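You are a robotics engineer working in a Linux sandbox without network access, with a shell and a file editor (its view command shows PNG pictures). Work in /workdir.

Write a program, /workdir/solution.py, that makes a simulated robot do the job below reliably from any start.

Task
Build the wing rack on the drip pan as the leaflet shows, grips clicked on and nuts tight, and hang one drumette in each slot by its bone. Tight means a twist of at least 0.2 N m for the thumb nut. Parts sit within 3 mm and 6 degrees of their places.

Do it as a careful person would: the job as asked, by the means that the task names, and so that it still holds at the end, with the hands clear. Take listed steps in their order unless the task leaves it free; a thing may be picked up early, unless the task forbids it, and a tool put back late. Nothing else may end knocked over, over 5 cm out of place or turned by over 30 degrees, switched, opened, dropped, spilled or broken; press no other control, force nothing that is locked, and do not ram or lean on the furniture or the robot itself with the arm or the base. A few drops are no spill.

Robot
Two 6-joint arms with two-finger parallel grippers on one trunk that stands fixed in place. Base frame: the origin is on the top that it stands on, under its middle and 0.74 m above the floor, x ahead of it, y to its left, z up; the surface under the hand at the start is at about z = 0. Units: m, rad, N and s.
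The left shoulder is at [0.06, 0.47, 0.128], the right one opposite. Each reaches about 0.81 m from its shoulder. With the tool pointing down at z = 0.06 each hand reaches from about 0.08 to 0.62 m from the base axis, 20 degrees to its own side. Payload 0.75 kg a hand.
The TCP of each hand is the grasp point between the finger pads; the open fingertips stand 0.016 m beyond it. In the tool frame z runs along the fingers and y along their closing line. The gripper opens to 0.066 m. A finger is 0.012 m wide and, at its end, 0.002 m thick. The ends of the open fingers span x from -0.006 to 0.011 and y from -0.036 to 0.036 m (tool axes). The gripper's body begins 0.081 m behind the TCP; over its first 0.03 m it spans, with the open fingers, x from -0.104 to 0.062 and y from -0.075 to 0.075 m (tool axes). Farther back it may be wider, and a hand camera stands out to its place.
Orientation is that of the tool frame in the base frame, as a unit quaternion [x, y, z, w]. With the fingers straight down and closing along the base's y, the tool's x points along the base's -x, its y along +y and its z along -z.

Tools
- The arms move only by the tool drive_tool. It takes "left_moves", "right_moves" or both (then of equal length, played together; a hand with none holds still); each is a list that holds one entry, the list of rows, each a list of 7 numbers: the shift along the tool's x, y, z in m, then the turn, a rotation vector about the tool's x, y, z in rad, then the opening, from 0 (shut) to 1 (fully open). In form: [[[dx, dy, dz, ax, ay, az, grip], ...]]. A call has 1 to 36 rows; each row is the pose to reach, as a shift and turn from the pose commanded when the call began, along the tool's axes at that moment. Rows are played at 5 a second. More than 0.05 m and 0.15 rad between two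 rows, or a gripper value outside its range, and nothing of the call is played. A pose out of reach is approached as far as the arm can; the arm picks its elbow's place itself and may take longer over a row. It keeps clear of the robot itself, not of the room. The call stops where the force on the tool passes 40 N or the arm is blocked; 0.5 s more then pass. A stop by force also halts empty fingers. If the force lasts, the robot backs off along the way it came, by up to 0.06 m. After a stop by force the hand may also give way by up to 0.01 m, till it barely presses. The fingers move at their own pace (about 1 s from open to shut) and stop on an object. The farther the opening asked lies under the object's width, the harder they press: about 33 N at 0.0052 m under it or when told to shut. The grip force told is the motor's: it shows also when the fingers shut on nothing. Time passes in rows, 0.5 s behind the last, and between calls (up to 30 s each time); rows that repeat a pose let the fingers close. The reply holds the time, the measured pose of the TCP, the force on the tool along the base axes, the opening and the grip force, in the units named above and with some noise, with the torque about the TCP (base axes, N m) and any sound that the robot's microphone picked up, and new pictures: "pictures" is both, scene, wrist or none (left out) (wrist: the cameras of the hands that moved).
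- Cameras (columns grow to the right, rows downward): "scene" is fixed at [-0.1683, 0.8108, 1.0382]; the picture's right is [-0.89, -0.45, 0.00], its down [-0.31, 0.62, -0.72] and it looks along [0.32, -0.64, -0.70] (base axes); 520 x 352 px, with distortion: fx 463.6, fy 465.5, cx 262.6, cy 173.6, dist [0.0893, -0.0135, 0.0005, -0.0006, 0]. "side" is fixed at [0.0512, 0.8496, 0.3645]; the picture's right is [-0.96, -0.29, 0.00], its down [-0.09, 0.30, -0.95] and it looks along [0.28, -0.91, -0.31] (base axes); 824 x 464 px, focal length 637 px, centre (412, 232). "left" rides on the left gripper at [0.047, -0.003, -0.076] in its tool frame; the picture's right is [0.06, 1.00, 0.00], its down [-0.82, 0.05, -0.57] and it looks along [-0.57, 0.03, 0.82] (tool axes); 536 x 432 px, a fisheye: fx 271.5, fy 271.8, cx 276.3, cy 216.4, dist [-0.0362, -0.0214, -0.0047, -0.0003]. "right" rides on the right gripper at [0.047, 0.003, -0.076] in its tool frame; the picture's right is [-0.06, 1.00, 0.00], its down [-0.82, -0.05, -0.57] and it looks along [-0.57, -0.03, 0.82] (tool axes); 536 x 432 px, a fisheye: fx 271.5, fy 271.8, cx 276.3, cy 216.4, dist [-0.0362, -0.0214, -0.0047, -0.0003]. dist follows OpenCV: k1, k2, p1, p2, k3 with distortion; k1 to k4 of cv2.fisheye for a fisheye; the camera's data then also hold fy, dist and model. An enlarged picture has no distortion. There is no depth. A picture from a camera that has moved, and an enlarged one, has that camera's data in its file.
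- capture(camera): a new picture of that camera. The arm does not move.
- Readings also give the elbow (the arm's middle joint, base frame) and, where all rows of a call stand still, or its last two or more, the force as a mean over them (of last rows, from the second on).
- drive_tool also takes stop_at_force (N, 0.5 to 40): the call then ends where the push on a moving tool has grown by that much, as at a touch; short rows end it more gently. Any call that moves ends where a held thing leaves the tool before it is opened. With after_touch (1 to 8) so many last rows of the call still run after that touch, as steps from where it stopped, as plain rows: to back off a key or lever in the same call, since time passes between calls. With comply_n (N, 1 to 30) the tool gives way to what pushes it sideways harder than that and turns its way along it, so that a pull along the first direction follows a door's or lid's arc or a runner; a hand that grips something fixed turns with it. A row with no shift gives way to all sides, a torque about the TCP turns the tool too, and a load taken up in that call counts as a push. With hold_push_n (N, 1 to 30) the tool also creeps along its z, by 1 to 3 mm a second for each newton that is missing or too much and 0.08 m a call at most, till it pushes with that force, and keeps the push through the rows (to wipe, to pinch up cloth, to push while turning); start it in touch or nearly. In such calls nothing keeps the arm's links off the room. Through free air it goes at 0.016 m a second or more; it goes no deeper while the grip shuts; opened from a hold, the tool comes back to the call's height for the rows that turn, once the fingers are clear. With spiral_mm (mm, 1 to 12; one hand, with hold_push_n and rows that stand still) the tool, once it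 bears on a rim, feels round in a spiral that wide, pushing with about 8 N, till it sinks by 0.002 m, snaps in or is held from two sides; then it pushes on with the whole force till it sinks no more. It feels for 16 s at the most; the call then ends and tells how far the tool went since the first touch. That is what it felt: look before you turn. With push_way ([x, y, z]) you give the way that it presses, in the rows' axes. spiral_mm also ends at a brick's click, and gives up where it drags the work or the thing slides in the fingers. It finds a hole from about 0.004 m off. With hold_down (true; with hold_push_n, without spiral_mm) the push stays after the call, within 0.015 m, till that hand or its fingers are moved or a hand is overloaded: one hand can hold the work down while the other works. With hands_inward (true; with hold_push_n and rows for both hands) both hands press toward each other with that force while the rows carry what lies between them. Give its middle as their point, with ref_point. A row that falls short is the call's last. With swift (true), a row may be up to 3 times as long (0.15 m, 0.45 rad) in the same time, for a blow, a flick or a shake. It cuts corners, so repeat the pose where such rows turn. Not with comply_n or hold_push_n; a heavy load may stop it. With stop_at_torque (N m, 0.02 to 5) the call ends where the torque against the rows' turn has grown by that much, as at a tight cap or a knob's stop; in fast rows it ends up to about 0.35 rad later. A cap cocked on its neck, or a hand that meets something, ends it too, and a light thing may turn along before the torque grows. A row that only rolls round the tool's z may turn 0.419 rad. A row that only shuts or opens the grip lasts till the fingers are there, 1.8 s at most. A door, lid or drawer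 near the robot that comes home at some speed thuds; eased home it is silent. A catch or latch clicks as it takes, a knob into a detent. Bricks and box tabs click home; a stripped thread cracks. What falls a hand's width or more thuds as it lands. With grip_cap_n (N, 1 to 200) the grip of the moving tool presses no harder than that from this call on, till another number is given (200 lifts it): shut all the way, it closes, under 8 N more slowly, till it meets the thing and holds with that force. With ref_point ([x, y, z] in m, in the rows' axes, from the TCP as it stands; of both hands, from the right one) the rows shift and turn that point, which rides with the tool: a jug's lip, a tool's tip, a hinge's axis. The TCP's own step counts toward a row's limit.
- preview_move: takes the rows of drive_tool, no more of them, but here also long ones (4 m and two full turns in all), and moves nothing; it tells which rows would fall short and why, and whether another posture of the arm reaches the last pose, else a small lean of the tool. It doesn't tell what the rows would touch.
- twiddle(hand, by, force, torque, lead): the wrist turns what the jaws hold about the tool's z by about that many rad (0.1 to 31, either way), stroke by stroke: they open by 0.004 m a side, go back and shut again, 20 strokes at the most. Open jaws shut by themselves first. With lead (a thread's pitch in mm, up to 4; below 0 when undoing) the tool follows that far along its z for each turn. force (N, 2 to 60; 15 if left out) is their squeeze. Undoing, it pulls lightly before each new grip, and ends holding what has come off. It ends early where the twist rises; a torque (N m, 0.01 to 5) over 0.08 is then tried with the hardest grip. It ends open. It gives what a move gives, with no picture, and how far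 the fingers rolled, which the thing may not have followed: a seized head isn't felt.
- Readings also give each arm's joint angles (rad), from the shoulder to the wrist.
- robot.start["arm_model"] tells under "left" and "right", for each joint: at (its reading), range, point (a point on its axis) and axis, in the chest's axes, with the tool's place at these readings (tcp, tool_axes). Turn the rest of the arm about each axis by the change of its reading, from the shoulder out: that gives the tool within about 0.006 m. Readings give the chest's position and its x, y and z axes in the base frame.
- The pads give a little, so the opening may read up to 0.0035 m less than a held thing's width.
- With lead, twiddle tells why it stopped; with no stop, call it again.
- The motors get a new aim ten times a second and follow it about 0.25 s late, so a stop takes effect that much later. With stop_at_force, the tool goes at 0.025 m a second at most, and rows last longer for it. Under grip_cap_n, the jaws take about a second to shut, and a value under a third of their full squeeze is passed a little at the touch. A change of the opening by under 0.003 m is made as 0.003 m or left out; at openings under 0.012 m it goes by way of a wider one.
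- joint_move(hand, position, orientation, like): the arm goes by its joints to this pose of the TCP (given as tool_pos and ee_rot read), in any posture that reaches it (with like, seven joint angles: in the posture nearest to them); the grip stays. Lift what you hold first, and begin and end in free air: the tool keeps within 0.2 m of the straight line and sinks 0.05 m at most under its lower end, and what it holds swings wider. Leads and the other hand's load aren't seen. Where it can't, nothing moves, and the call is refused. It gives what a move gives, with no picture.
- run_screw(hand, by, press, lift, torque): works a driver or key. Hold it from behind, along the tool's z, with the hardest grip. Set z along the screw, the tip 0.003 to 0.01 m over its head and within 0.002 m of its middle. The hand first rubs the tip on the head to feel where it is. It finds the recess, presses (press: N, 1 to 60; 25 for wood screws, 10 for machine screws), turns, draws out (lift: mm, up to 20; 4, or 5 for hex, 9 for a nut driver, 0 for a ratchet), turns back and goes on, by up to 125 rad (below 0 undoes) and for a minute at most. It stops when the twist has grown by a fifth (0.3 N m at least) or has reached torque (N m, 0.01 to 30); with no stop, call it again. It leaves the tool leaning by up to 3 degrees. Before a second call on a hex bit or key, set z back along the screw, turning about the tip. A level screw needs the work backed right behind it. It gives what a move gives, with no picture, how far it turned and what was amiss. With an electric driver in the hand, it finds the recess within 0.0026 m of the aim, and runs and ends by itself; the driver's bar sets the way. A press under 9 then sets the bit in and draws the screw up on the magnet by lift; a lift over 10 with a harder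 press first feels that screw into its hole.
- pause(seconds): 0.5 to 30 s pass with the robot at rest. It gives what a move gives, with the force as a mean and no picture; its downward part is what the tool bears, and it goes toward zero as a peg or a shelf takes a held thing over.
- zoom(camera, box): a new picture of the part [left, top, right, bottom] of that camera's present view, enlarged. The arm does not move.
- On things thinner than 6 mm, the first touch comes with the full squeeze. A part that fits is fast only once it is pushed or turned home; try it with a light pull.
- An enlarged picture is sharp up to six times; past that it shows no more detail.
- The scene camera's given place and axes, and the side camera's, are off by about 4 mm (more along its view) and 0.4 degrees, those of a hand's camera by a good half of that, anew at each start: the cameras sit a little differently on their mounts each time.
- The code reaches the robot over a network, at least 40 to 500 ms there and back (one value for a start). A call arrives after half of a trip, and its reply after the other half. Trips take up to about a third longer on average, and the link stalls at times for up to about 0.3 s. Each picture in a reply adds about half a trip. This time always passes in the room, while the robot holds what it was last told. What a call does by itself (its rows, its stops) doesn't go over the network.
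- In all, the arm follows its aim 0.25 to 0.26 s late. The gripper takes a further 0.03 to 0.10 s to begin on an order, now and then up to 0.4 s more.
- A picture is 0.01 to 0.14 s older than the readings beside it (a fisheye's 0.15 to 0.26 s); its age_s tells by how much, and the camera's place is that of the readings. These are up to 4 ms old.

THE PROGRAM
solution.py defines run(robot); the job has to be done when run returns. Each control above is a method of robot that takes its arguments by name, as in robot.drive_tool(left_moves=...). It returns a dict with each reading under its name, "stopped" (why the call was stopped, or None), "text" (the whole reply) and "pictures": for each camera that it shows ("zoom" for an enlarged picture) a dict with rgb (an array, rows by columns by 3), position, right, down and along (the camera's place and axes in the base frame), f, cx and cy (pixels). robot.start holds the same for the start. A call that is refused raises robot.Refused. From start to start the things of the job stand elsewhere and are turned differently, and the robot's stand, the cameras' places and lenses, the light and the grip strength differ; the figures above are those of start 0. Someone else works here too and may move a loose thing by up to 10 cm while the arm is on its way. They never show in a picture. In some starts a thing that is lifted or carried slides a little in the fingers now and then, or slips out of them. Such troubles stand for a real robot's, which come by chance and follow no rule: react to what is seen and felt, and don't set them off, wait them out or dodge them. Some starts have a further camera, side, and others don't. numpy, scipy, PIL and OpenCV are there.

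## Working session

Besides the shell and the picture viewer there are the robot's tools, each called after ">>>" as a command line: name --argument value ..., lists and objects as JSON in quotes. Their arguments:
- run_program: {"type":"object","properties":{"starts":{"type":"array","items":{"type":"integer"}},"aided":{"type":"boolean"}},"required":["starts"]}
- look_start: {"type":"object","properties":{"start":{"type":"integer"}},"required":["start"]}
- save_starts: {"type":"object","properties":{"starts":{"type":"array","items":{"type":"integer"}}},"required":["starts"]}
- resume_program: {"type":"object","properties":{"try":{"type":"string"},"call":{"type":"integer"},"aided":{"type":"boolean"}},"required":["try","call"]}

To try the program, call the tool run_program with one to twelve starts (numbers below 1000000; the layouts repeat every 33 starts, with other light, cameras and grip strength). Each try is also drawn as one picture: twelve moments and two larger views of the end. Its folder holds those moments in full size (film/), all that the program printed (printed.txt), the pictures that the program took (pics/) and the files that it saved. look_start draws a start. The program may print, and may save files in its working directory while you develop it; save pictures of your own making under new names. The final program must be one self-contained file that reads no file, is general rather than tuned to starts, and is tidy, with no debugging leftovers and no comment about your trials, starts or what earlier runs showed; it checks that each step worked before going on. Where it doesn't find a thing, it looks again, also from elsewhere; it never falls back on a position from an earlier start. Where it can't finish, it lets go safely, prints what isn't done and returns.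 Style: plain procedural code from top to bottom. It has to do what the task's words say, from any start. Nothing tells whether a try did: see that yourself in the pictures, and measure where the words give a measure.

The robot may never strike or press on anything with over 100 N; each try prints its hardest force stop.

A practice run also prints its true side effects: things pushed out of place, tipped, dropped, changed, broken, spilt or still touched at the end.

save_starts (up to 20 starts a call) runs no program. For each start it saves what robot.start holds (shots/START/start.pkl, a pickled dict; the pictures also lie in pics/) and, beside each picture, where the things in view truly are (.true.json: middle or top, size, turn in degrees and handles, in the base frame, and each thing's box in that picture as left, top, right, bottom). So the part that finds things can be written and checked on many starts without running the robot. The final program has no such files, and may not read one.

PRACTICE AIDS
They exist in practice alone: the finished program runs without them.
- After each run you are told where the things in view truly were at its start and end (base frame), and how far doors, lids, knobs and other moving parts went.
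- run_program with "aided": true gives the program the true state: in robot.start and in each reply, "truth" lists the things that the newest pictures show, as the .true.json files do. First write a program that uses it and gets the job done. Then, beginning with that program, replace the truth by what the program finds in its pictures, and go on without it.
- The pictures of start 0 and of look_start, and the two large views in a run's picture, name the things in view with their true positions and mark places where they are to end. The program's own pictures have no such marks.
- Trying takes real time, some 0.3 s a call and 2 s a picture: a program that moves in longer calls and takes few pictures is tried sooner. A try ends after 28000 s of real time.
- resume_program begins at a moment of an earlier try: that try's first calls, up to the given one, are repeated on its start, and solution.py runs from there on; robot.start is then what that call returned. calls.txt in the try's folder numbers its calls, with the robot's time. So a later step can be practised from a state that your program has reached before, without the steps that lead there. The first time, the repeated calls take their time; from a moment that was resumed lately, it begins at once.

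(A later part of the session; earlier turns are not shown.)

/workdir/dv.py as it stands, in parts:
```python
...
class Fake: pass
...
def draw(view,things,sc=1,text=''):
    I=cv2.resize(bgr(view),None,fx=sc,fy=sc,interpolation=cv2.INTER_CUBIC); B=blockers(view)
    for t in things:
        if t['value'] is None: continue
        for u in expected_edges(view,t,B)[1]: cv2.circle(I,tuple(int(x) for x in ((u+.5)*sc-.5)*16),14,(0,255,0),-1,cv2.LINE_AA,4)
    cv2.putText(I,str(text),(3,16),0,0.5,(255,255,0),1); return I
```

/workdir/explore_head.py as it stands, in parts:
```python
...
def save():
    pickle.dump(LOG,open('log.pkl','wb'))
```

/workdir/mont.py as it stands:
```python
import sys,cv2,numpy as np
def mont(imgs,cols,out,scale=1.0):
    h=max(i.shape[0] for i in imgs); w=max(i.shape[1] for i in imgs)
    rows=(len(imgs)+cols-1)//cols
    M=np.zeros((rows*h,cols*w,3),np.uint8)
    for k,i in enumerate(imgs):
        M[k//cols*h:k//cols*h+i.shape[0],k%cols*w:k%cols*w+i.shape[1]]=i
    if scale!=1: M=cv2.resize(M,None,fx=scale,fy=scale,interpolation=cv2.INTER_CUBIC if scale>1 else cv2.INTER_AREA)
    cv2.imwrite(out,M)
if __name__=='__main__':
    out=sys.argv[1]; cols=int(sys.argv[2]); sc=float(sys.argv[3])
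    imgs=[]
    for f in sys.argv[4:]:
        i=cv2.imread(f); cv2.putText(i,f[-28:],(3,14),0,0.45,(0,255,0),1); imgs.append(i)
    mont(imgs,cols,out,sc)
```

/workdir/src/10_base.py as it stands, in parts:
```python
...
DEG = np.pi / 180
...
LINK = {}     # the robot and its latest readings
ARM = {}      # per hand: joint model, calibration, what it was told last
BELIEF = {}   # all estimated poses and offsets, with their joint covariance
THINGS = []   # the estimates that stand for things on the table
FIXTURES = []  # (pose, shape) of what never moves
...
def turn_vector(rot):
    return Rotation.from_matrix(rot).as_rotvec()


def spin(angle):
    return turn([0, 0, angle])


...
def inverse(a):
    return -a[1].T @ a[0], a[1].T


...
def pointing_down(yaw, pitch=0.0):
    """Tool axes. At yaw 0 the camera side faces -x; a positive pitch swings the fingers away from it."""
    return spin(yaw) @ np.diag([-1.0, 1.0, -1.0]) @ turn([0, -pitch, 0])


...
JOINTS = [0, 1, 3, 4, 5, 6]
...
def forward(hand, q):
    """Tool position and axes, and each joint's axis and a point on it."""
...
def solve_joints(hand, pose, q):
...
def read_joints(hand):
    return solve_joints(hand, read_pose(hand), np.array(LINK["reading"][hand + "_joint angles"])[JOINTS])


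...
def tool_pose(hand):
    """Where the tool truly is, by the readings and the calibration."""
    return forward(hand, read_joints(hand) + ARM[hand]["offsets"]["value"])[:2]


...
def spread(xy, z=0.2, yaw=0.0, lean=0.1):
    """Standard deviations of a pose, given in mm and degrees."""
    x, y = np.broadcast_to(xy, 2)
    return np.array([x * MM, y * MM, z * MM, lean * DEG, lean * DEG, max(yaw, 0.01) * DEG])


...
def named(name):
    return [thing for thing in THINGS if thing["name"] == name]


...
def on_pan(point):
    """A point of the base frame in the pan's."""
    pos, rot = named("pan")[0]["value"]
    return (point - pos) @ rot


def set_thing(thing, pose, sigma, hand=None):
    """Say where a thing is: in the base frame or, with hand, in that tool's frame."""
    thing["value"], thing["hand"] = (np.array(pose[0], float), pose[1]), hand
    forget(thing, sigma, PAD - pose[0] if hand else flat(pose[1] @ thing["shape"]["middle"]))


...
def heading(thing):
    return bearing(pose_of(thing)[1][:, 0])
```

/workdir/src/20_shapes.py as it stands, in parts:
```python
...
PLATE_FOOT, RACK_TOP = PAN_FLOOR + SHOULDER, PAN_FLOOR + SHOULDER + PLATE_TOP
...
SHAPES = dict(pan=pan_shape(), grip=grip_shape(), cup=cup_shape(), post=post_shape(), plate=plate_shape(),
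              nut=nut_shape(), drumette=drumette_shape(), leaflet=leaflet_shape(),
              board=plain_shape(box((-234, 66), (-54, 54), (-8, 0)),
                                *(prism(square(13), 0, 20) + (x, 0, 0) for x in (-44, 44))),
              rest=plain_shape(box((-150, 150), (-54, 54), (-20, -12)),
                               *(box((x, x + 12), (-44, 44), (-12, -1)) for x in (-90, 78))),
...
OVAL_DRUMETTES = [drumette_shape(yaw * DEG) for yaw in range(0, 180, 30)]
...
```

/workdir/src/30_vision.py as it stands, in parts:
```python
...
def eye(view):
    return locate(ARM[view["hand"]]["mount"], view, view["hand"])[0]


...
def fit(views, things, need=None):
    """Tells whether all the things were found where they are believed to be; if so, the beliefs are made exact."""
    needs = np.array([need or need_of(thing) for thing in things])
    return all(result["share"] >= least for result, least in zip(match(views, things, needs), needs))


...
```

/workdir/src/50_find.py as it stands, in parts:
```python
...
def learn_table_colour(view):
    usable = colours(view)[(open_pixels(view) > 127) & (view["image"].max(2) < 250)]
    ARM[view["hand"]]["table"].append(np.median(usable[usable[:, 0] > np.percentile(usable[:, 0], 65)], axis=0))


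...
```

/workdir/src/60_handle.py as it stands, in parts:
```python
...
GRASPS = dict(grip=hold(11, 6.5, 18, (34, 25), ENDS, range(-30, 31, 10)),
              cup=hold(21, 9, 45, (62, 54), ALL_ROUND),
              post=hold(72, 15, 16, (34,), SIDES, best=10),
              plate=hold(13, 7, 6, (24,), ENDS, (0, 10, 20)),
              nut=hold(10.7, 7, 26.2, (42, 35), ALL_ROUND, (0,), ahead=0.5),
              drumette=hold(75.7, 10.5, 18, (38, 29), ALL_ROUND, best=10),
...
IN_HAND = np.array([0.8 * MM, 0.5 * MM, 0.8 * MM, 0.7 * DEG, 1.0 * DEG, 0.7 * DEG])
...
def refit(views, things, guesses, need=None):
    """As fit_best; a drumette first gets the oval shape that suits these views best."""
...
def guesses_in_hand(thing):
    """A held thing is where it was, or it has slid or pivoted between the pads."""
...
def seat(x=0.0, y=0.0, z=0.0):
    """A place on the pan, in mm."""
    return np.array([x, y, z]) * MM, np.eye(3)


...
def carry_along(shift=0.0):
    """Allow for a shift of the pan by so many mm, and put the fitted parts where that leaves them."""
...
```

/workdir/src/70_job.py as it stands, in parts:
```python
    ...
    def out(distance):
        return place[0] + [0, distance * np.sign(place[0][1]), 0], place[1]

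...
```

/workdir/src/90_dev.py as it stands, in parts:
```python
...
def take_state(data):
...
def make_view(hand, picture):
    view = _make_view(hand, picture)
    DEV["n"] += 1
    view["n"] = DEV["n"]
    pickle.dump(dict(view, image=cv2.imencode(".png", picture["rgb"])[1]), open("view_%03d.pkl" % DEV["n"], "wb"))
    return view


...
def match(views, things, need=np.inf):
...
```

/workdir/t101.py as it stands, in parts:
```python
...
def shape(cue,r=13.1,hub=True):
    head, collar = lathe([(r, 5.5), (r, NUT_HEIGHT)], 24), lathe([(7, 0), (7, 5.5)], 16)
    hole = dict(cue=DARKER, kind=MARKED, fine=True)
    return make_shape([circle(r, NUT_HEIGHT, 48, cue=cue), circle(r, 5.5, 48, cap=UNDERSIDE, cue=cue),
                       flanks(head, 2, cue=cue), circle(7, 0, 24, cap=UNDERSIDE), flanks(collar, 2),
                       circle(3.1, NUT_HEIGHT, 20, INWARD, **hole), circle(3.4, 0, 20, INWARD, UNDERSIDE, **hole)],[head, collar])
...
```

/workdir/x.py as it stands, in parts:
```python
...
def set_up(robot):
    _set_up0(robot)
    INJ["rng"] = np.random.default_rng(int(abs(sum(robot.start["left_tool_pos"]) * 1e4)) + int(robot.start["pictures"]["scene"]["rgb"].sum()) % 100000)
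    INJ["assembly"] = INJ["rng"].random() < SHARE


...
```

View /workdir/v/a.png

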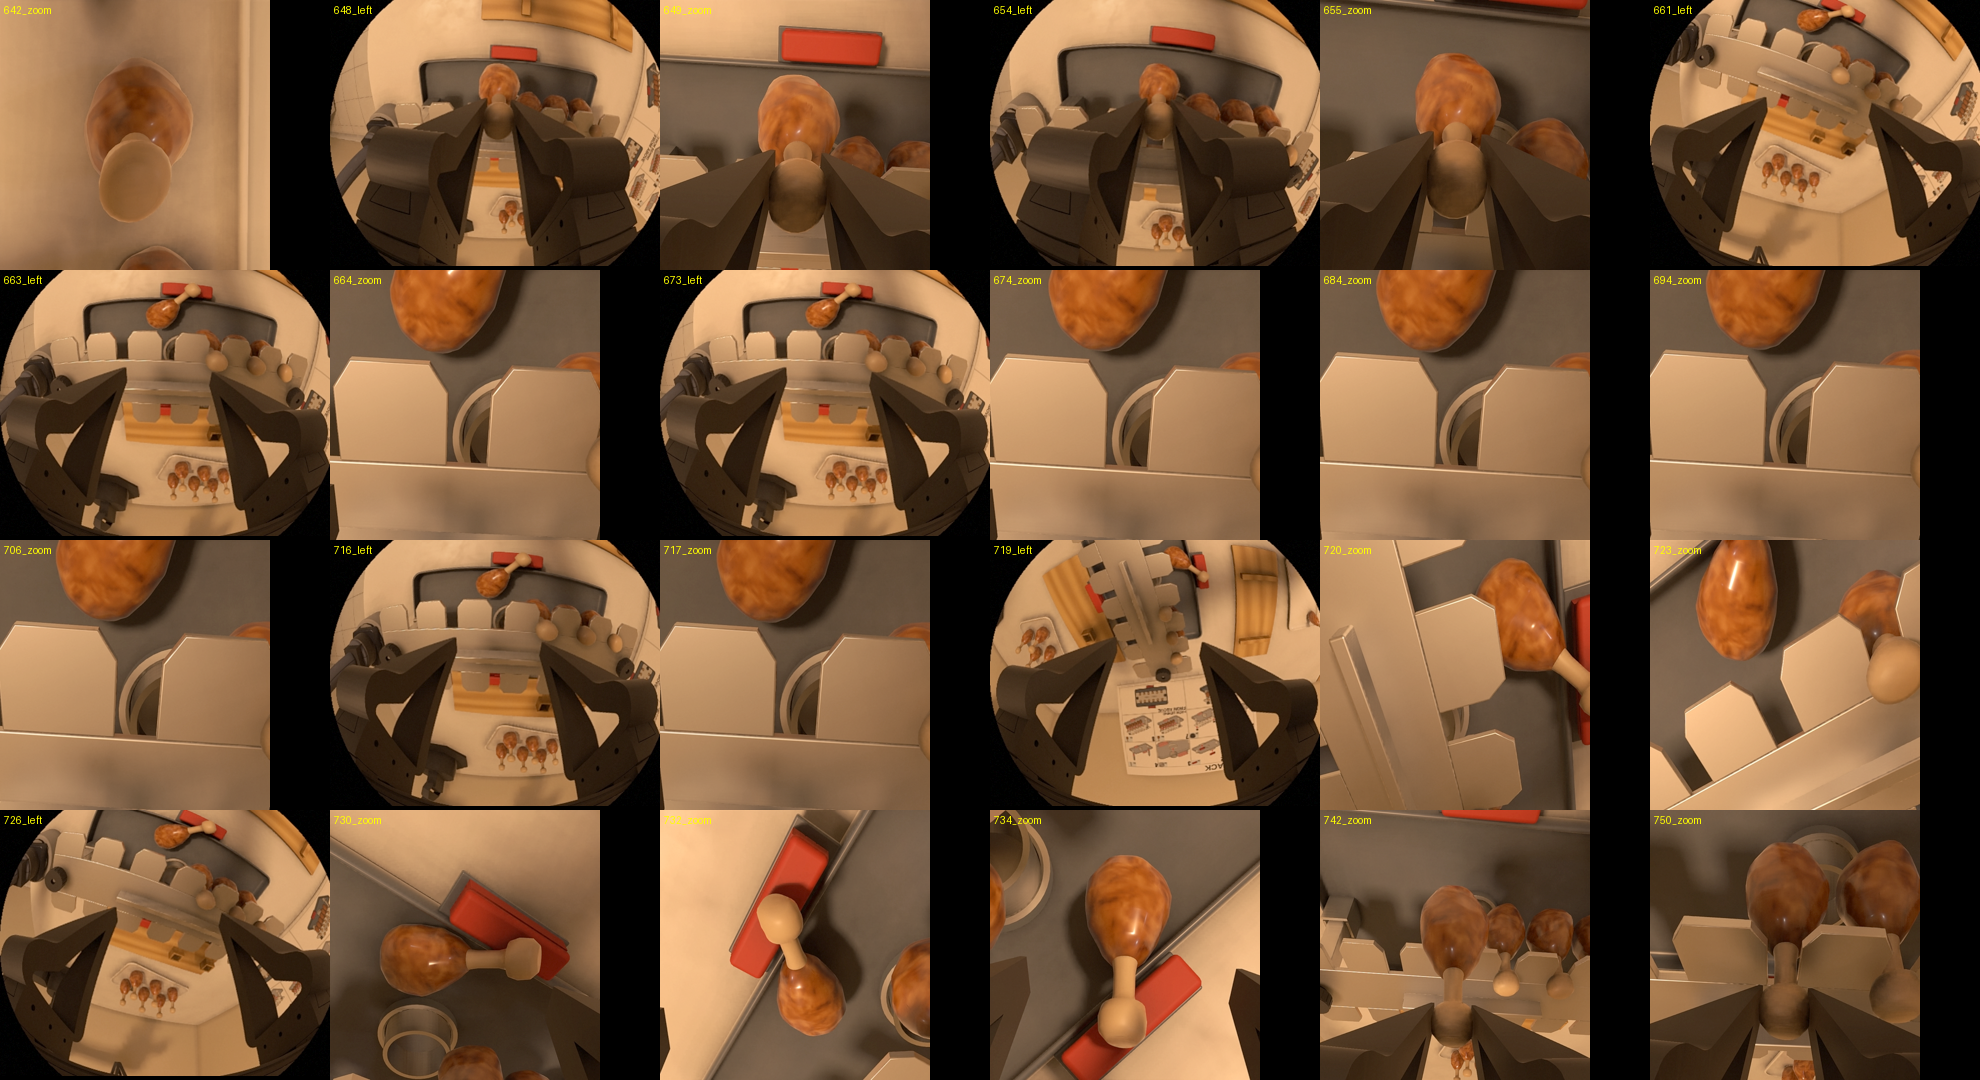

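```bash
cd /workdir && python - <<'E'
from PIL import Image, ImageDraw
import json
names='625_left 632_left 633_zoom 648_left 654_left 655_zoom'.split()
W,H=640,520
M=Image.new('RGB',(W*3,H*2))
for i,n in enumerate(names):
    im=Image.open(f'runs/049_start274/pics/{n}.png').convert('RGB'); s=min(W/im.width,H/im.height); im=im.resize((int(im.width*s),int(im.height*s)),Image.LANCZOS)
    im=im.point(lambda v:min(255,int(255*(v/255)**0.75)))
    ImageDraw.Draw(im).text((4,4),n,fill=(255,255,0))
    M.paste(im,((i%3)*W,(i//3)*H))
    j=json.load(open(f'runs/049_start274/pics/{n}.json')); print(n,j['position'],j['along'],j['right'])
M.save('v/a.png')
E
cat src/90_dev.py; cat fakebot.py | head -60; cat rp.py | head -40
```

```text
625_left [0.272, 0.1738, 0.2727] [0.041, -0.5531, -0.832] [0.9984, 0.0549, 0.0127]
632_left [0.2715, 0.1245, 0.2123] [0.0272, -0.5682, -0.8225] [0.9991, 0.0431, 0.0032]
633_zoom [0.2715, 0.1244, 0.2123] [0.0272, -0.5683, -0.8224] [0.9991, 0.0431, 0.0033]
648_left [0.229, 0.1722, 0.2712] [0.0413, -0.5499, -0.8341] [0.9986, 0.0507, 0.0161]
654_left [0.2291, 0.1299, 0.2039] [0.0664, -0.5424, -0.8375] [0.9945, 0.104, 0.0115]
655_zoom [0.2291, 0.1298, 0.204] [0.0664, -0.5424, -0.8375] [0.9945, 0.104, 0.0115]
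# ---------------------------------------------------------------- development only
import pickle, traceback, os, time as _time, copy as _copy
np.set_printoptions(precision=1, suppress=True, linewidth=200)
DEV = dict(n=0, calls=0, log=None, t0=0)
JOB = dict(done=None)


def note(*a):
    if DEV["log"] is None:
        DEV["log"] = open("log.txt", "w")
    print("%4d %6.1f" % (DEV["calls"], LINK["reading"]["time"]), *["%.2f" % x if isinstance(x, (float, np.floating)) else x for x in a], file=DEV["log"], flush=True)


def keep_state(name):
    shapes = {id(s): k for k, s in SHAPES.items()}
    saved = [(t, t["shape"]) for t in THINGS]
    for t, s in saved:
        t["shape"] = shapes.get(id(s), s)
    pickle.dump((ARM, BELIEF, THINGS, DEV["calls"], {k: v for k, v in LINK["reading"].items() if k not in ("pictures", "arm_model")}, FIXTURES, globals().get("JOB")), open("state_%s.pkl" % name, "wb"))
    for t, s in saved:
        t["shape"] = s
    note("state", name)


def take_state(data):
    a, b, c, DEV["calls"], reading, f, job = data
    ARM.clear(); ARM.update(a); BELIEF.clear(); BELIEF.update(b); THINGS[:] = c; FIXTURES[:] = f
    LINK["reading"] = reading
    if job is not None:
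        JOB.clear(); JOB.update(job)
    for t in THINGS:
        if isinstance(t["shape"], str) or "corners" not in t["shape"]:
            t["shape"] = SHAPES[t["name"]]
        for k, v in dict(plan=None, home=t["value"], inspected=t["name"] not in ("grip", "cup", "nut"), lost=False, tried=[], width=0.0, clicked=False, threaded=False, pushes=0).items():
            t.setdefault(k, v)
    for k, (pose, shape) in enumerate(FIXTURES):
        if "corners" not in shape:
            shape["corners"] = shape["bulk"]


def resume(robot):
    import glob
    LINK["robot"] = robot
    found = []
    for log in sorted(glob.glob("/workdir/runs/*/log.txt"))[::-1]:
        for l in open(log):
            w = l.split()
            if len(w) == 4 and w[2] == "state" and w[3] not in ("holding", "end") and -0.11 < robot.start["time"] - float(w[1]) < 2.5:
                data = pickle.load(open(log[:-7] + "state_%s.pkl" % w[3], "rb"))
                if "left_tool_pos" not in robot.start or max(np.abs(np.array(data[4][h + "_tool_pos"]) - robot.start[h + "_tool_pos"]).max() for h in HANDS) < 0.002:
                    found.append((log, w[3], data))
    print("resuming", [f[:2] for f in found][:3])
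    take_state(found[0][2])
    labels = [s[0] for s in steps()]
    done = JOB.get("done")
    return steps()[labels.index(done) + 1 if isinstance(done, str) else 1:]


_call, _match, _make_view, _run, _settle = call, match, make_view, run, settle


def note_plan(name, plan):
    note("plan", name, plan["hand"], "cost", plan["cost"], "open", plan["grasp"]["opening"] * 1000, "width", plan["grasp"]["width"] * 1000, "tool", plan["first"][1][:, 2] * 10, plan["last"][1][:, 2] * 10, "from", plan["thing"]["value"][0] * 1000, "to", plan["place"][0] * 1000 if plan["place"] else ("spot", plan["goal"][0] * 1000))


def settle(*a, **k):
    DEV["miss"] = _settle(*a, **k)
    return DEV["miss"]


def call(control, **arguments):
    reply = _call(control, **arguments)
    DEV["calls"] += 1
    if "left_tool_pos" in reply:
        extra = [l for l in reply["text"].split("\n") if l and not l.startswith(("left_", "right_", "chest", "time")) and "joints allow" not in l and "stops so far" not in l]
        if extra or reply["stopped"]:
            note("  *", control, reply["stopped"], " | ".join(extra)[:400])
    with open("replies.pkl", "ab") as f:
        pickle.dump((DEV["calls"], control, arguments, {k: v for k, v in reply.items() if k != "pictures"}, {h: _copy.deepcopy({k: ARM[h].get(k) for k in ("joints", "command", "way", "bias")}) for h in HANDS}), f)
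    return reply


def make_view(hand, picture):
    view = _make_view(hand, picture)
    DEV["n"] += 1
    view["n"] = DEV["n"]
    pickle.dump(dict(view, image=cv2.imencode(".png", picture["rgb"])[1]), open("view_%03d.pkl" % DEV["n"], "wb"))
    return view


def overlay(view, things, text=""):
    image = np.ascontiguousarray(view["image"][..., ::-1]).clip(0, 255).astype(np.uint8)
    solids = blockers(view)
    for t in things:
        if t["value"] is not None:
            for u in expected_edges(view, t, solids)[1]:
                cv2.circle(image, tuple(int(x) for x in u * 16), 12, (0, 255, 0), -1, cv2.LINE_AA, 4)
    cv2.putText(image, str(text), (3, 16), 0, 0.5, (255, 255, 0), 1)
    return image


def match(views, things, need=np.inf):
    if DEV.get("offline") or np.isinf(need).all():
        return _match(views, things, need)
    DEV["f"] = DEV.get("f", 0) + 1
    name = "%03d_%d" % (views[-1]["n"] if views else 0, DEV["f"])
    saved = DEV["log"]; DEV["log"] = open(os.devnull, "w"); keep_state("fit" + name); DEV["log"] = saved
    pickle.dump(([v["n"] for v in views], [[t is x for x in THINGS].index(True) for t in things], need), open("args_fit%s.pkl" % name, "wb"))
    before = [t["value"] for t in things]
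    results = _match(views, things, need)
    shares = np.array([r["share"] for r in results])
    note("fit", name, " ".join("%s %.2f d%s r%s" % (t["name"], s, (t["value"][0] - b[0]) * 1000, turn_vector(t["value"][1] @ b[1].T) / DEG) for t, s, b in zip(things, shares, before)), "" if (shares >= need).all() else "REJECTED")
    for v in views:
        cv2.imwrite("fit_%s_%03d.jpg" % (name, v["n"]), overlay(v, things, name + " " + " ".join("%s %.2f" % (t["name"], s) for t, s in zip(things, shares))))
    return results


def run(robot):
    t0 = _time.time()
    try:
        work_through(resume(robot)) if robot.start["time"] > 1 else _run(robot)
    except Exception:
        print(traceback.format_exc()[-900:])
        note(traceback.format_exc())
    note("end", "real", _time.time() - t0, "cpu", _time.process_time(), "rss", __import__("resource").getrusage(0).ru_maxrss // 1000)
    keep_state("end")
from dv import *
class Bot:
    """kinematic stand-in, only for catching slips of the pen"""
    def __init__(s,n=0):
        s.start=pickle.load(open(f'/workdir/shots/{n}/start.pkl','rb')); s.r={k:v for k,v in s.start.items()}; s.r['stopped']=None; s.r['text']=''; s.cmd={}
    def pose(s,h): return s.cmd.get(h) or (np.array(s.r[h+'_tool_pos']),Rotation.from_quat(s.r[h+'_ee_rot']).as_matrix())
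    def put(s,h,p):
        s.cmd[h]=p; q=np.array(s.r[h+'_joint angles']); q[JOINTS]=solve_joints(h,p,q[JOINTS]); lo,hi=ARM[h]['model']['range']
        if (q[JOINTS]<lo).any() or (q[JOINTS]>hi).any(): print('RANGE',h,q,p[0])
        s.r=dict(s.r,**{h+'_tool_pos':list(p[0]),h+'_ee_rot':list(Rotation.from_matrix(p[1]).as_quat()),h+'_joint angles':list(q)})
    def drive_tool(s,**k):
        for h in HANDS:
            if h+'_moves' in k:
                rows=np.array(k[h+'_moves'][0]); p0=s.pose(h); d=np.diff(np.vstack([np.zeros(7),rows]),axis=0); assert len(rows)<=36 and np.linalg.norm(d[:,:3],axis=1).max()<.05
                for r in rows: s.put(h,compose(p0,(r[:3],turn(r[3:6]))))
                s.r['time']+=.2*len(rows)+.7; s.r[h+'_grip_width']=.066*r[6]
        return s.r
    def joint_move(s,hand,position,orientation): s.put(hand,(np.array(position),Rotation.from_quat(orientation).as_matrix())); return s.r
    def preview_move(s,**k): return {'text':''}
    def capture(s,camera):
        p,R=compose(s.pose(camera),ARM[camera]['given_mount']); return {'pictures':{camera:dict(s.start['pictures'][camera],position=p,right=R[:,0],down=R[:,1],along=R[:,2])}}
if __name__=='__main__':
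    os.makedirs('/tmp/fb',exist_ok=True); os.chdir('/tmp/fb'); import dv; dv.pan_guess=lambda v:((np.array([.373,.06,0]),np.eye(3)),1); dv.fit=lambda *a,**k:np.ones(3); run(Bot(4))
from dv import *
run,a0,b0=sys.argv[1],int(sys.argv[2]),int(sys.argv[3])
st=[l.split()[3] for l in open(rundir(run)+'/log.txt') if ' state ' in l and int(l.split()[0])<=a0 and 'holding' not in l][-1]
state(run,st); pan=named('pan')[0]['value']
for k,c,a,r,arm in replies(run):
    if a0<=k<=b0 and 'left_tool_pos' in r:
        for h in HANDS:
            if h+'_moves' in a or a.get('hand')==h:
                LINK['reading']=r; p,R=tool_pose(h); aim=forward(h,arm[h]['joints']+ARM[h]['offsets']['value'])[0]
                print(k,c[:5],h[0],len(a.get(h+'_moves',[[]])[0]),'at',(on_pan(p)*1000).round(),'aim',(on_pan(aim)*1000).round(),'z',(R[:,2]@pan[1]).round(1),'x',(R[:,0]@pan[1]).round(1),'F',np.round(r[h+'_ft_force']),'w',round(r[h+'_grip_width']*1000),'STOP' if r['stopped'] else '')
```

View /workdir/v/a.png

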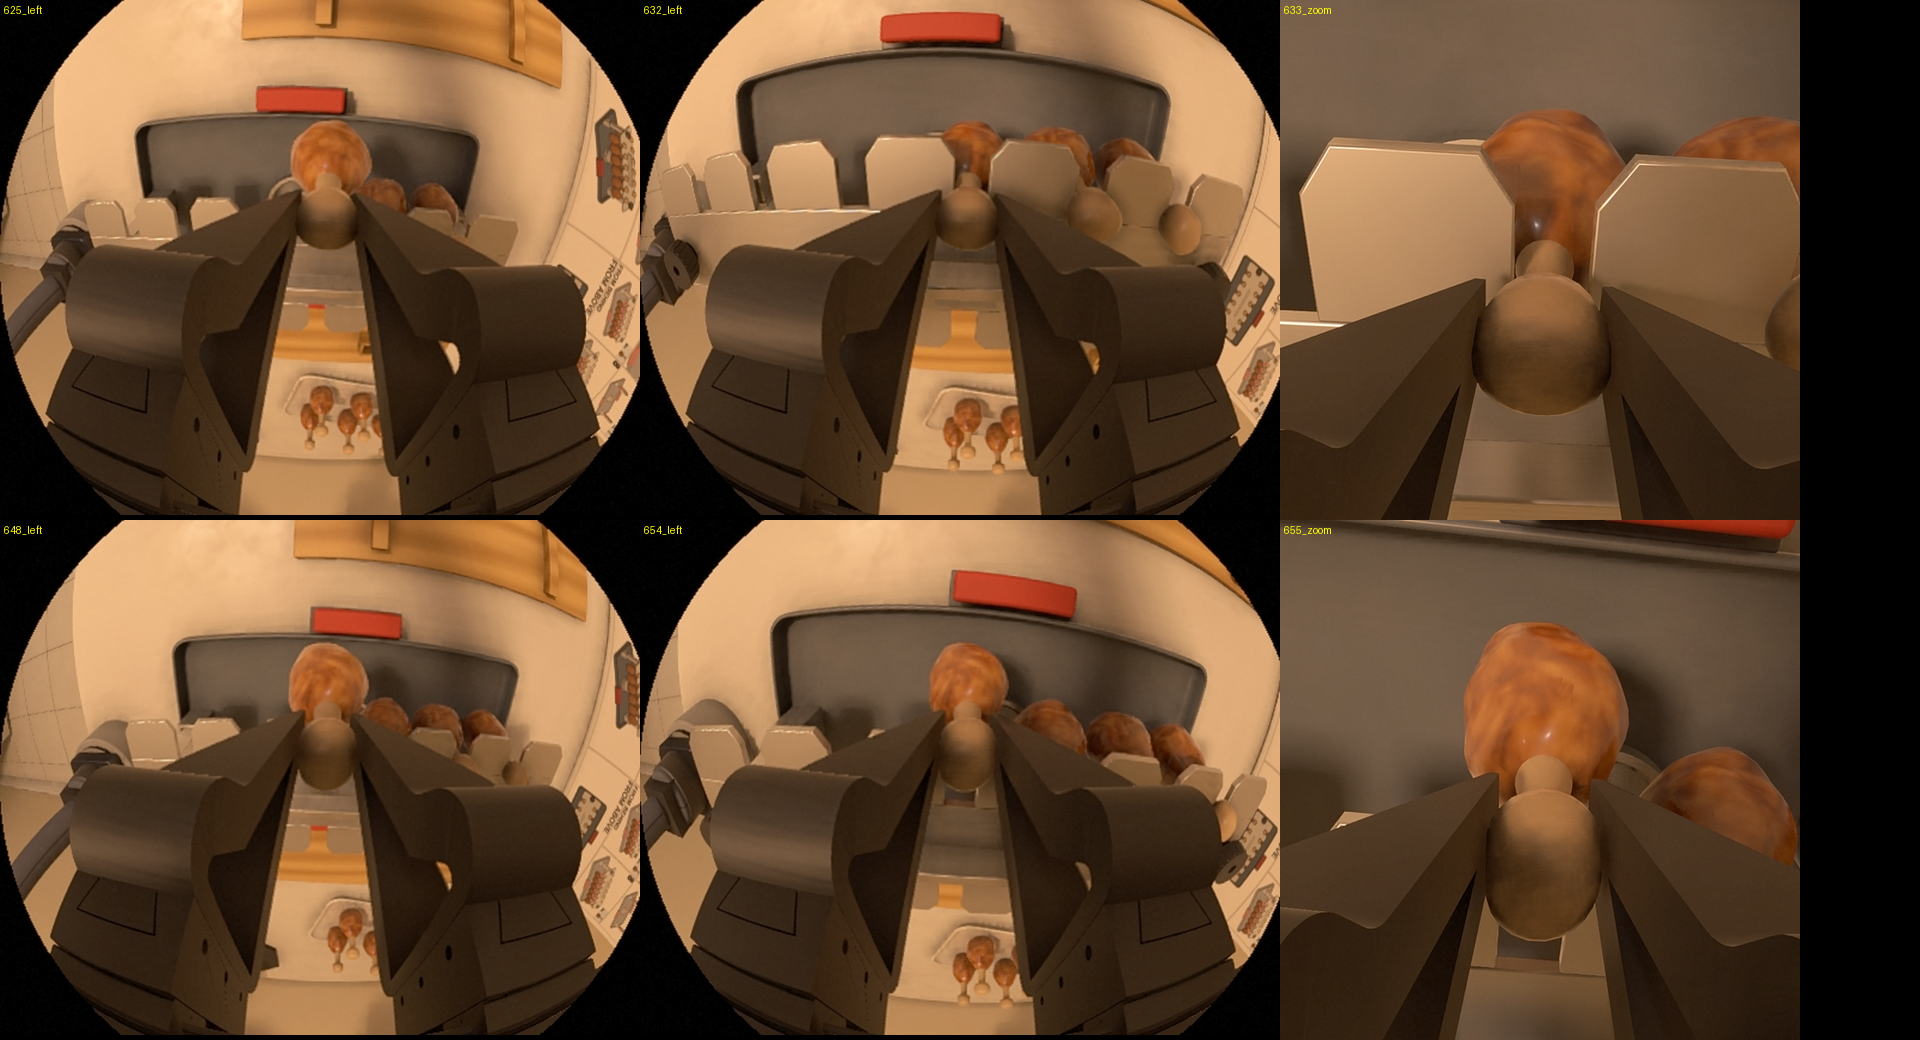

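```bash
cd /workdir && cat dv.py; ls runs | tail -45 | tr '\n' ' '; ls shots | tr '\n' ' '; cat runs/049_start274/pics/648_left.json; echo; cat sm.py | head -50
```

```text
import pickle,glob,copy,time,sys,os,json
for f in sorted(glob.glob('/workdir/src/*.py')): exec(compile(open(f).read(),f,'exec'))
np.set_printoptions(precision=2,suppress=True,linewidth=200)
from mont import mont
DEV['offline']=True; DEV['log']=sys.stdout; make_view=_make_view
class Fake: pass
def rundir(run): return glob.glob(f'/workdir/runs/{run}*')[0] if not os.path.isdir(f'/workdir/runs/{run}') else f'/workdir/runs/{run}'
def state(run,name): take_state(pickle.load(open(f'{rundir(run)}/state_{name}.pkl','rb')))
def view_of(run,n):
    v=pickle.load(open(f'{rundir(run)}/view_{n:03d}.pkl','rb')); v['image']=cv2.GaussianBlur(cv2.imdecode(v['image'],1).astype(np.float32),(0,0),0.7); return v
def fit_case(run,name):
    name=os.path.basename(glob.glob(f'{rundir(run)}/args_fit{name}*')[0])[8:-4]
    state(run,'fit'+name); a,b,need=pickle.load(open(f'{rundir(run)}/args_fit{name}.pkl','rb')); return [view_of(run,n) for n in a],[THINGS[k] for k in b],need
def replies(run):
    f=open(f'{rundir(run)}/replies.pkl','rb'); out=[]
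    while True:
        try: out.append(pickle.load(f))
        except EOFError: return out
def bgr(view): return np.ascontiguousarray(view['image'][...,::-1]).clip(0,255).astype(np.uint8)
def draw(view,things,sc=1,text=''):
    I=cv2.resize(bgr(view),None,fx=sc,fy=sc,interpolation=cv2.INTER_CUBIC); B=blockers(view)
    for t in things:
        if t['value'] is None: continue
        for u in expected_edges(view,t,B)[1]: cv2.circle(I,tuple(int(x) for x in ((u+.5)*sc-.5)*16),14,(0,255,0),-1,cv2.LINE_AA,4)
    cv2.putText(I,str(text),(3,16),0,0.5,(255,255,0),1); return I
042_start239 043_start240 043_start241 043_start242 043_start243 043_start244 043_start245 043_start246 043_start247 043_start248 043_start249 044_start248 045_start239 046_start248 047_start250 047_start251 047_start252 047_start253 047_start254 047_start255 047_start256 047_start257 047_start258 047_start259 048_start259 048_start260 048_start261 048_start262 048_start263 048_start264 048_start265 048_start266 048_start267 048_start268 049_start269 049_start270 049_start271 049_start272 049_start273 049_start274 049_start275 049_start276 049_start277 049_start278 off0 0 1 10 11 12 13 14 15 16 17 18 19 2 20 21 22 23 24 25 26 27 28 29 3 30 31 32 4 5 6 7 8 9 {"position": [0.229, 0.1722, 0.2712], "right": [0.9986, 0.0507, 0.0161], "down": [0.0334, -0.8336, 0.5513], "along": [0.0413, -0.5499, -0.8341], "f": 271.5, "cx": 276.3, "cy": 216.4, "fy": 271.8, "dist": [-0.0362, -0.0214, -0.0047, -0.0003], "model": "fisheye", "age_s": 0.225}
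# sm.py batch : one compact summary per run
import sys,glob,re
import numpy as np
def vec(s): return np.array([float(x) for x in s.split()])
for d in sorted(glob.glob(f'/workdir/runs/{sys.argv[1]}*')):
    L=open(d+'/log.txt').read().split('\n'); n=int(d.split('start')[-1])
    out=[]; step=None; info={}
    for l in L:
        w=l.split()
        if len(w)<3: continue
        if w[2]=='STEP': step=' '.join(w[3:]); info[step]=dict(t=float(w[1]),take=0,enter=0,jig=0,tw=[],snap=0,seat=[],tr=[],rej=0,hang=0)
        if step is None: continue
        I=info[step]
        if w[2]=='take': I['take']+=1; I['force']=float(re.search(r'force ([\d.]+)',l).group(1))
        if w[2]=='enter': I['enter']+=1
        if w[2]=='jiggled': I['jig']+=1
        if w[2]=='hang' and w[3]=='in': I['hang']+=1
        if w[2]=='twists': I['tw'].append(re.search(r'\[(.*?)\]',l).group(1).replace('.','').strip())
        if 'snap' in l: I['snap']+=1
        if w[2]=='seated': I['seat'].append([vec(x) for x in re.findall(r'\[(.*?)\]',l)])
        if w[2]=='TROUBLE': I['tr'].append(' '.join(w[3:]))
        if 'REJECTED' in l and not step.startswith('find'): I['rej']+=1
    s=f'{n}(L{n%33}) F{info.get("grip 1",{}).get("force",0):.0f} '
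    for k,I in info.items():
        if k.startswith(('find','last')) and not I['take'] and not I['tr']: continue
        if 'drumette' in k and I['take']==1 and I['hang']==1 and not I['tr'] and not I['rej']: continue
        s+=f"{k.replace('drumette','d').replace('drawing the pan into reach','pan').replace('steam ','').replace(' ','')}:t{I['take']}"+(f"e{I['enter']}" if I['enter'] else '')+('J'*I['jig'])+('S'*I['snap'])+('R'*I['rej'])+(f"h{I['hang']}" if I['hang'] else '')+(' tw['+'|'.join(I['tw'])+']' if I['tw'] else '')+(' !'+'!'.join(I['tr']) if I['tr'] else '')+' '
    last=np.array([I['seat'][-1][0] for k,I in info.items() if k.startswith('last') and I['seat']])
    if len(last): s+=f' | last max {np.abs(last).max(0)}'
    print(s, re.search(r'real [\d]+',L[-3]).group(0) if 'real' in L[-3] else '')
```

>>> save_starts --starts '[274]'

```text
shots/274: start.pkl, pics/000_scene.true.json, pics/000_right.true.json, pics/000_left.true.json, pics/000_side.true.json
```

```bash
cd /workdir && cat > t120.py <<'E'
from dv import *
from PIL import Image
R='/workdir/runs/049_start274/pics/'
bot=Fake(); bot.start=pickle.load(open('/workdir/shots/274/start.pkl','rb'))
set_up(bot)
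park_q=solve_joints('right',(np.array([0.3,-0.45,0.27]),pointing_down(0)),read_joints('right'))
def view(name,width=0.066,hand='left'):
    p=json.load(open(R+name+'.json')); p['rgb']=np.array(Image.open(R+name+'.png').convert('RGB'))
    v=make_view(hand,p); v['opening'][hand]=width; v['joints']['right']=park_q; return v
pan=named('pan')[0]
set_thing(pan,(np.array([.373,.06,0]),np.eye(3)),spread(1,0.2,0.5))
for n in (44,46,49,51,54,56,59,61,64,66,68):
    v=view('%03d_left'%n); learn_table_colour(v)
    r=match([v],[pan],np.array([0.3]))[0]; print(n,r['share'],ARM['left']['offsets']['value']/DEG)
pickle.dump((ARM,BELIEF,THINGS,0,{k:v for k,v in LINK['reading'].items() if k not in('pictures','arm_model')},FIXTURES,None),open('/tmp/s274.pkl','wb'))
E
python t120.py; grep -n "note(" src/60_handle.py src/70_job.py | cut -c1-220
```

```text
44 0.6908982664953298 [-0.32 -0.52 -0.13  0.94 -0.1   0.27]
46 0.6977339903267477 [-0.39 -0.7   0.21  1.02 -0.36  0.22]
49 0.684505632665706 [-0.25 -0.61  0.36  1.1  -0.54  0.31]
51 0.5868940204659436 [-0.12 -0.28  0.08  0.94 -0.47  0.39]
54 0.6034095465165332 [-0.15 -0.3   0.11  0.98 -0.51  0.37]
56 0.6616622881475243 [-0.14 -0.3   0.14  0.97 -0.56  0.41]
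59 0.6379960875597543 [-0.15 -0.3   0.13  1.   -0.57  0.38]
61 0.6152395435345835 [-0.14 -0.29  0.09  0.98 -0.55  0.38]
64 0.6814189810030775 [-0.15 -0.27  0.04  0.98 -0.51  0.34]
66 0.7164664141190774 [-0.14 -0.28  0.06  0.97 -0.53  0.34]
68 0.5865934040298187 [-0.16 -0.35  0.15  0.98 -0.59  0.33]
src/60_handle.py:182:    note("take", thing["name"], "miss", miss * 1000, "width", opening(hand) * 1000, "force", LINK["reading"][hand + "_gripper_force"], "moved", (tool_pose(hand)[0] - pose[0]) * 1000)
src/60_handle.py:234:        note("put away", thing["name"], best["cost"], best["pose"][0] * 1000, "tool", best["pose"][1][:, 2] * 10)
src/60_handle.py:242:    note("   low", lowest_of(pose_of(thing), thing["shape"]) * 1000, LINK["reading"][hand + "_ft_force"])
src/60_handle.py:388:        note("   first", off_target(thing, place) * 1000)
src/60_handle.py:391:            note("   pressed", off_target(thing, place) * 1000)
src/60_handle.py:393:    note("enter", thing["name"], "miss", DEV["miss"] * 1000, "off", off_target(thing, place) * 1000, "depth", depth * 1000, "turn", turn_vector(pose_of(thing)[1] @ target(thing["name"], place)[1].T) 
src/60_handle.py:408:        note("   sink", off_target(thing, place) * 1000)
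src/60_handle.py:429:            note("   jiggled", off_target(thing, place) * 1000)
src/60_handle.py:433:            note("home", thing["name"], "off", off_target(thing, place) * 1000, LINK["reading"][hand + "_ft_force"])
src/60_handle.py:461:            note("seated", name, off_target(thing, place) * 1000, "lean", turn_vector(thing["value"][1] @ pose[1].T) / DEG)
src/70_job.py:44:        note("   stroke", half, DEV["miss"] * 1000, (tool_pose(hand)[0] - aim_of(hand)[0]) * 1000, twist_on(hand), opening(hand) * 1000)
src/70_job.py:61:    note("twists", np.array(twists) * 100, "friction", friction, opening(hand) * 1000)
src/70_job.py:89:    note("hang in", off_target(drumette, place) * 1000, LINK["reading"][hand + "_ft_force"])
src/70_job.py:96:    note("hang down", off_target(drumette, place) * 1000, "room", room * 1000, LINK["reading"][hand + "_ft_force"])
src/70_job.py:254:            note("working place", goal[0] * 1000, bearing(goal[1][:, 0]) / DEG, worth(goal) * 1000, "from", pos * 1000, yaw / DEG)
src/70_job.py:270:        note("slide", miss * 1000, (bearing(goal[1][:, 0]) - heading(pan)) / DEG)
```

```bash
cd /workdir && cat > t121.py <<'E'
from dv import *
from PIL import Image
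R='/workdir/runs/049_start274/pics/'
take_state(pickle.load(open('/tmp/s274.pkl','rb')))
park_q=solve_joints('right',(np.array([0.3,-0.45,0.27]),pointing_down(0)),read_joints('right'))
def view(name,width=0.066,hand='left'):
    p=json.load(open(R+name+'.json')); p['rgb']=np.array(Image.open(R+name+'.png').convert('RGB'))
    v=make_view(hand,p); v['opening'][hand]=width; v['joints']['right']=park_q; return v
def at(v,width):
    q=np.zeros(7); q[JOINTS]=v['joints']['left']; p,r=forward('left',v['joints']['left'])[:2]
    LINK['reading'].update({'left_joint angles':q,'left_tool_pos':p,'left_ee_rot':Rotation.from_matrix(r).as_quat(),'left_grip_width':width})
pan,plate=named('pan')[0],named('plate')[0]
set_thing(pan,(np.array([.252,.045,0]),spin(0)),spread(6,0.2,2))
v=view('639_left'); print(match([v],[pan],np.array([.3]))[0])
plate['seat']=seat(0,0,PLATE_FOOT); carry_along(); print(match([v],[plate],np.array([.3]))[0])
ims=[]
d=named('drumette')[0]
for a,b,w in (('625_left','626_zoom',0.0185),('648_left','649_zoom',0.0155),('654_left','655_zoom',0.0155)):
    views=[view(a,w),view(b,w)]; at(views[0],w)
    grasp=[g for g in GRASPS['drumette'] if g['cost']==0][0]
    set_thing(d,inverse(grasp['pose']),IN_HAND,'left'); d['shape']=SHAPES['drumette']; nominal=d['value']
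    carry_along(4 if a!='654_left' else 12)
    print(a,'plate',fit(views,[plate],0.3),plate['value'][0]*1000,heading(plate)/DEG, 'tool on pan',on_pan(tool_pose('left')[0])*1000)
    carry_along(0.5)
    gs=guesses_in_hand(d)
    for k,sh in enumerate(OVAL_DRUMETTES):
        d['shape']=sh; out=[]
        for g in gs[:2]:
            set_thing(d,*g,'left'); r=match(views,[d])[0]; out.append('%.2f n%d d%s r%s'%(r['share'],r['count'],(r['pose'][0]+r['pose'][1][:,2]*.075-nominal[0]-nominal[1][:,2]*.075)*1000,turn_vector(r['pose'][1]@nominal[1].T)/DEG))
        print('  oval',k*30,out)
    for rep in range(3):
        set_thing(d,nominal,IN_HAND,'left')
        ok=refit(views,[d,plate],gs,0.28); r=d['value']
        print(' refit',ok,(r[0]+r[1][:,2]*.075-nominal[0]-nominal[1][:,2]*.075)*1000,turn_vector(r[1]@nominal[1].T)/DEG)
    ims+= [draw(x,[d,plate],1.2) for x in views]
cv2.imwrite('v/a.png',mont(ims,3) if 0 else np.hstack([cv2.resize(i,(int(i.shape[1]*420/i.shape[0]),420)) for i in ims[2:]]))
E
python t121.py
```

```text
{'share': np.float64(0.20853425410183357), 'count': np.int64(276), 'pose': (array([ 0.25,  0.05, -0.  ]), array([[ 1.  , -0.01,  0.  ],
       [ 0.01,  1.  , -0.  ],
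       [-0.  ,  0.  ,  1.  ]]))}
{'share': np.float64(0.5410892224107858), 'count': np.int64(323), 'pose': (array([0.25, 0.05, 0.11]), array([[ 1., -0., -0.],
       [ 0.,  1.,  0.],
       [ 0., -0.,  1.]]))}
625_left plate True [252.3   48.7  110.65] -0.7767338144966442 tool on pan [ 20.41  78.64 197.63]
  oval 0 ['0.26 n182 d[-0.44  0.25 -0.01] r[ 0.42 -0.8   0.02]', '0.39 n148 d[-0.39  0.35  0.62] r[-0.48 -9.79  0.64]']
  oval 30 ['0.26 n176 d[-0.77  0.25  0.61] r[-0.48 -1.4   0.1 ]', '0.42 n148 d[-1.85  0.36  4.32] r[-0.93 -9.32  0.73]']
  oval 60 ['0.26 n138 d[ 0.06 -0.29  0.64] r[-0.76 -0.82 -0.06]', '0.50 n124 d[ 0.54 -0.29  0.06] r[ -2.28 -10.98  -0.94]']
  oval 90 ['0.30 n150 d[-0.55  0.49  1.13] r[0.1  0.23 0.05]', '0.48 n136 d[-1.28  0.48  2.35] r[-0.25 -9.1   1.38]']
  oval 120 ['0.27 n150 d[-0.93  0.35  0.75] r[-0.1  -1.06  0.15]', '0.43 n134 d[-2.49  0.53  5.06] r[-0.63 -8.38  0.63]']
  oval 150 ['0.28 n178 d[-0.95  0.39  0.67] r[-0.06 -0.31 -0.04]', '0.42 n146 d[-2.26  0.24  5.15] r[-0.93 -9.04  0.17]']
   0    0.0 best drumette 1 of 2 first 0.30 7 top [(1, 0.47, 25), (0, 0.3, 7)]
 refit True [-1.32  0.43  2.48] [-0.98 -8.84  2.3 ]
   0    0.0 best drumette 1 of 2 first 0.30 7 top [(1, 0.49, 26), (0, 0.3, 7)]
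 refit True [-1.28  0.4   2.46] [-1.18 -9.07  2.32]
   0    0.0 best drumette 1 of 2 first 0.30 7 top [(1, 0.48, 26), (0, 0.3, 7)]
 refit True [-1.39  0.6   2.62] [-0.15 -9.03  1.87]
648_left plate True [252.4   48.25 110.32] -0.8516455060259668 tool on pan [-23.07  77.33 195.77]
  oval 0 ['0.14 n148 d[ 0.38  0.16 -0.29] r[ 0.09  0.58 -0.04]', '0.57 n112 d[-0.64  0.38 -6.41] r[  0.11 -10.09   1.72]']
  oval 30 ['0.14 n146 d[ 0.89  0.31 -0.14] r[ 0.32  0.31 -0.02]', '0.42 n120 d[-2.27  0.49 -3.04] r[-0.02 -8.86  1.16]']
  oval 60 ['0.14 n138 d[ 0.23 -0.15 -0.19] r[ 0.52 -0.9  -0.09]', '0.40 n114 d[-1.95  0.44 -3.51] r[ -0.65 -10.17   0.61]']
  oval 90 ['0.13 n138 d[0.   0.11 0.61] r[0.14 0.8  0.01]', '0.37 n118 d[-3.37  0.45 -0.55] r[-0.19 -9.24  0.67]']
  oval 120 ['0.14 n142 d[0.19 0.29 0.01] r[-0.82 -0.08  0.24]', '0.44 n108 d[-0.15  0.37 -7.64] r[ -0.15 -10.38   0.49]']
  oval 150 ['0.13 n142 d[ 0.23  0.26 -0.08] r[ 0.39 -0.04 -0.03]', '0.48 n116 d[-0.86  0.44 -6.27] r[ 0.02 -9.69 -0.4 ]']
   0    0.0 best drumette 1 of 2 first 0.14 -16 top [(1, 0.57, 30), (0, 0.14, -16)]
 refit True [-0.69  0.44 -6.55] [  0.22 -10.06   2.81]
   0    0.0 best drumette 7 of 10 first 0.13 -17 top [(7, 0.41, 13), (1, 0.4, 13), (2, 0.36, 8)]
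 refit True [-0.93  0.36 -5.99] [ -0.75 -10.69   0.06]
   0    0.0 best drumette 1 of 2 first 0.14 -17 top [(1, 0.57, 31), (0, 0.14, -17)]
 refit True [-0.7   0.44 -6.54] [  0.23 -10.05   2.93]
654_left plate True [254.94  34.15 110.44] 0.9830411718447783 tool on pan [-21.37  50.33 128.42]
  oval 0 ['0.12 n152 d[-0.04 -0.44  0.11] r[ 0.04 -0.76 -0.08]', '0.53 n116 d[-0.93  0.49 -6.07] r[ 0.4  -9.69  1.51]']
  oval 30 ['0.14 n146 d[0.94 0.31 0.04] r[-0.09  1.68  0.03]', '0.45 n114 d[-0.87 -0.12 -6.83] r[-1.31 -9.14 -0.13]']
  oval 60 ['0.12 n138 d[0.58 0.22 0.77] r[-0.14  0.34  0.02]', '0.41 n126 d[-2.97 -0.31 -4.01] r[-1.84 -7.11 -0.41]']
  oval 90 ['0.13 n140 d[0.76 0.25 0.18] r[-0.4   0.57  0.09]', '0.38 n126 d[-3.64  0.04 -2.95] r[-1.13 -6.53  0.81]']
  oval 120 ['0.11 n140 d[-0.05  0.24  0.24] r[-0.49 -0.09  0.13]', '0.36 n126 d[-4.09  0.21 -1.86] r[-0.47 -6.4   0.42]']
  oval 150 ['0.12 n146 d[-0.18  0.37 -0.52] r[0.16 0.76 0.02]', '0.47 n120 d[-1.65  0.51 -4.64] r[ 0.37 -9.17  0.1 ]']
   0    0.0 best drumette 5 of 10 first 0.12 -19 top [(5, 0.41, 15), (7, 0.42, 15), (1, 0.4, 14)]
 refit True [-3.54 -0.29 -3.15] [-0.67 -7.21  1.46]
   0    0.0 best drumette 7 of 10 first 0.13 -17 top [(7, 0.44, 17), (1, 0.38, 12), (5, 0.38, 11)]
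 refit True [ 0.19  0.37 -8.91] [-0.32 -9.81 -1.31]
   0    0.0 best drumette 1 of 2 first 0.12 -18 top [(1, 0.44, 17), (0, 0.12, -18)]
 refit True [ 0.23  0.39 -8.83] [ -0.15 -10.01   0.12]
```

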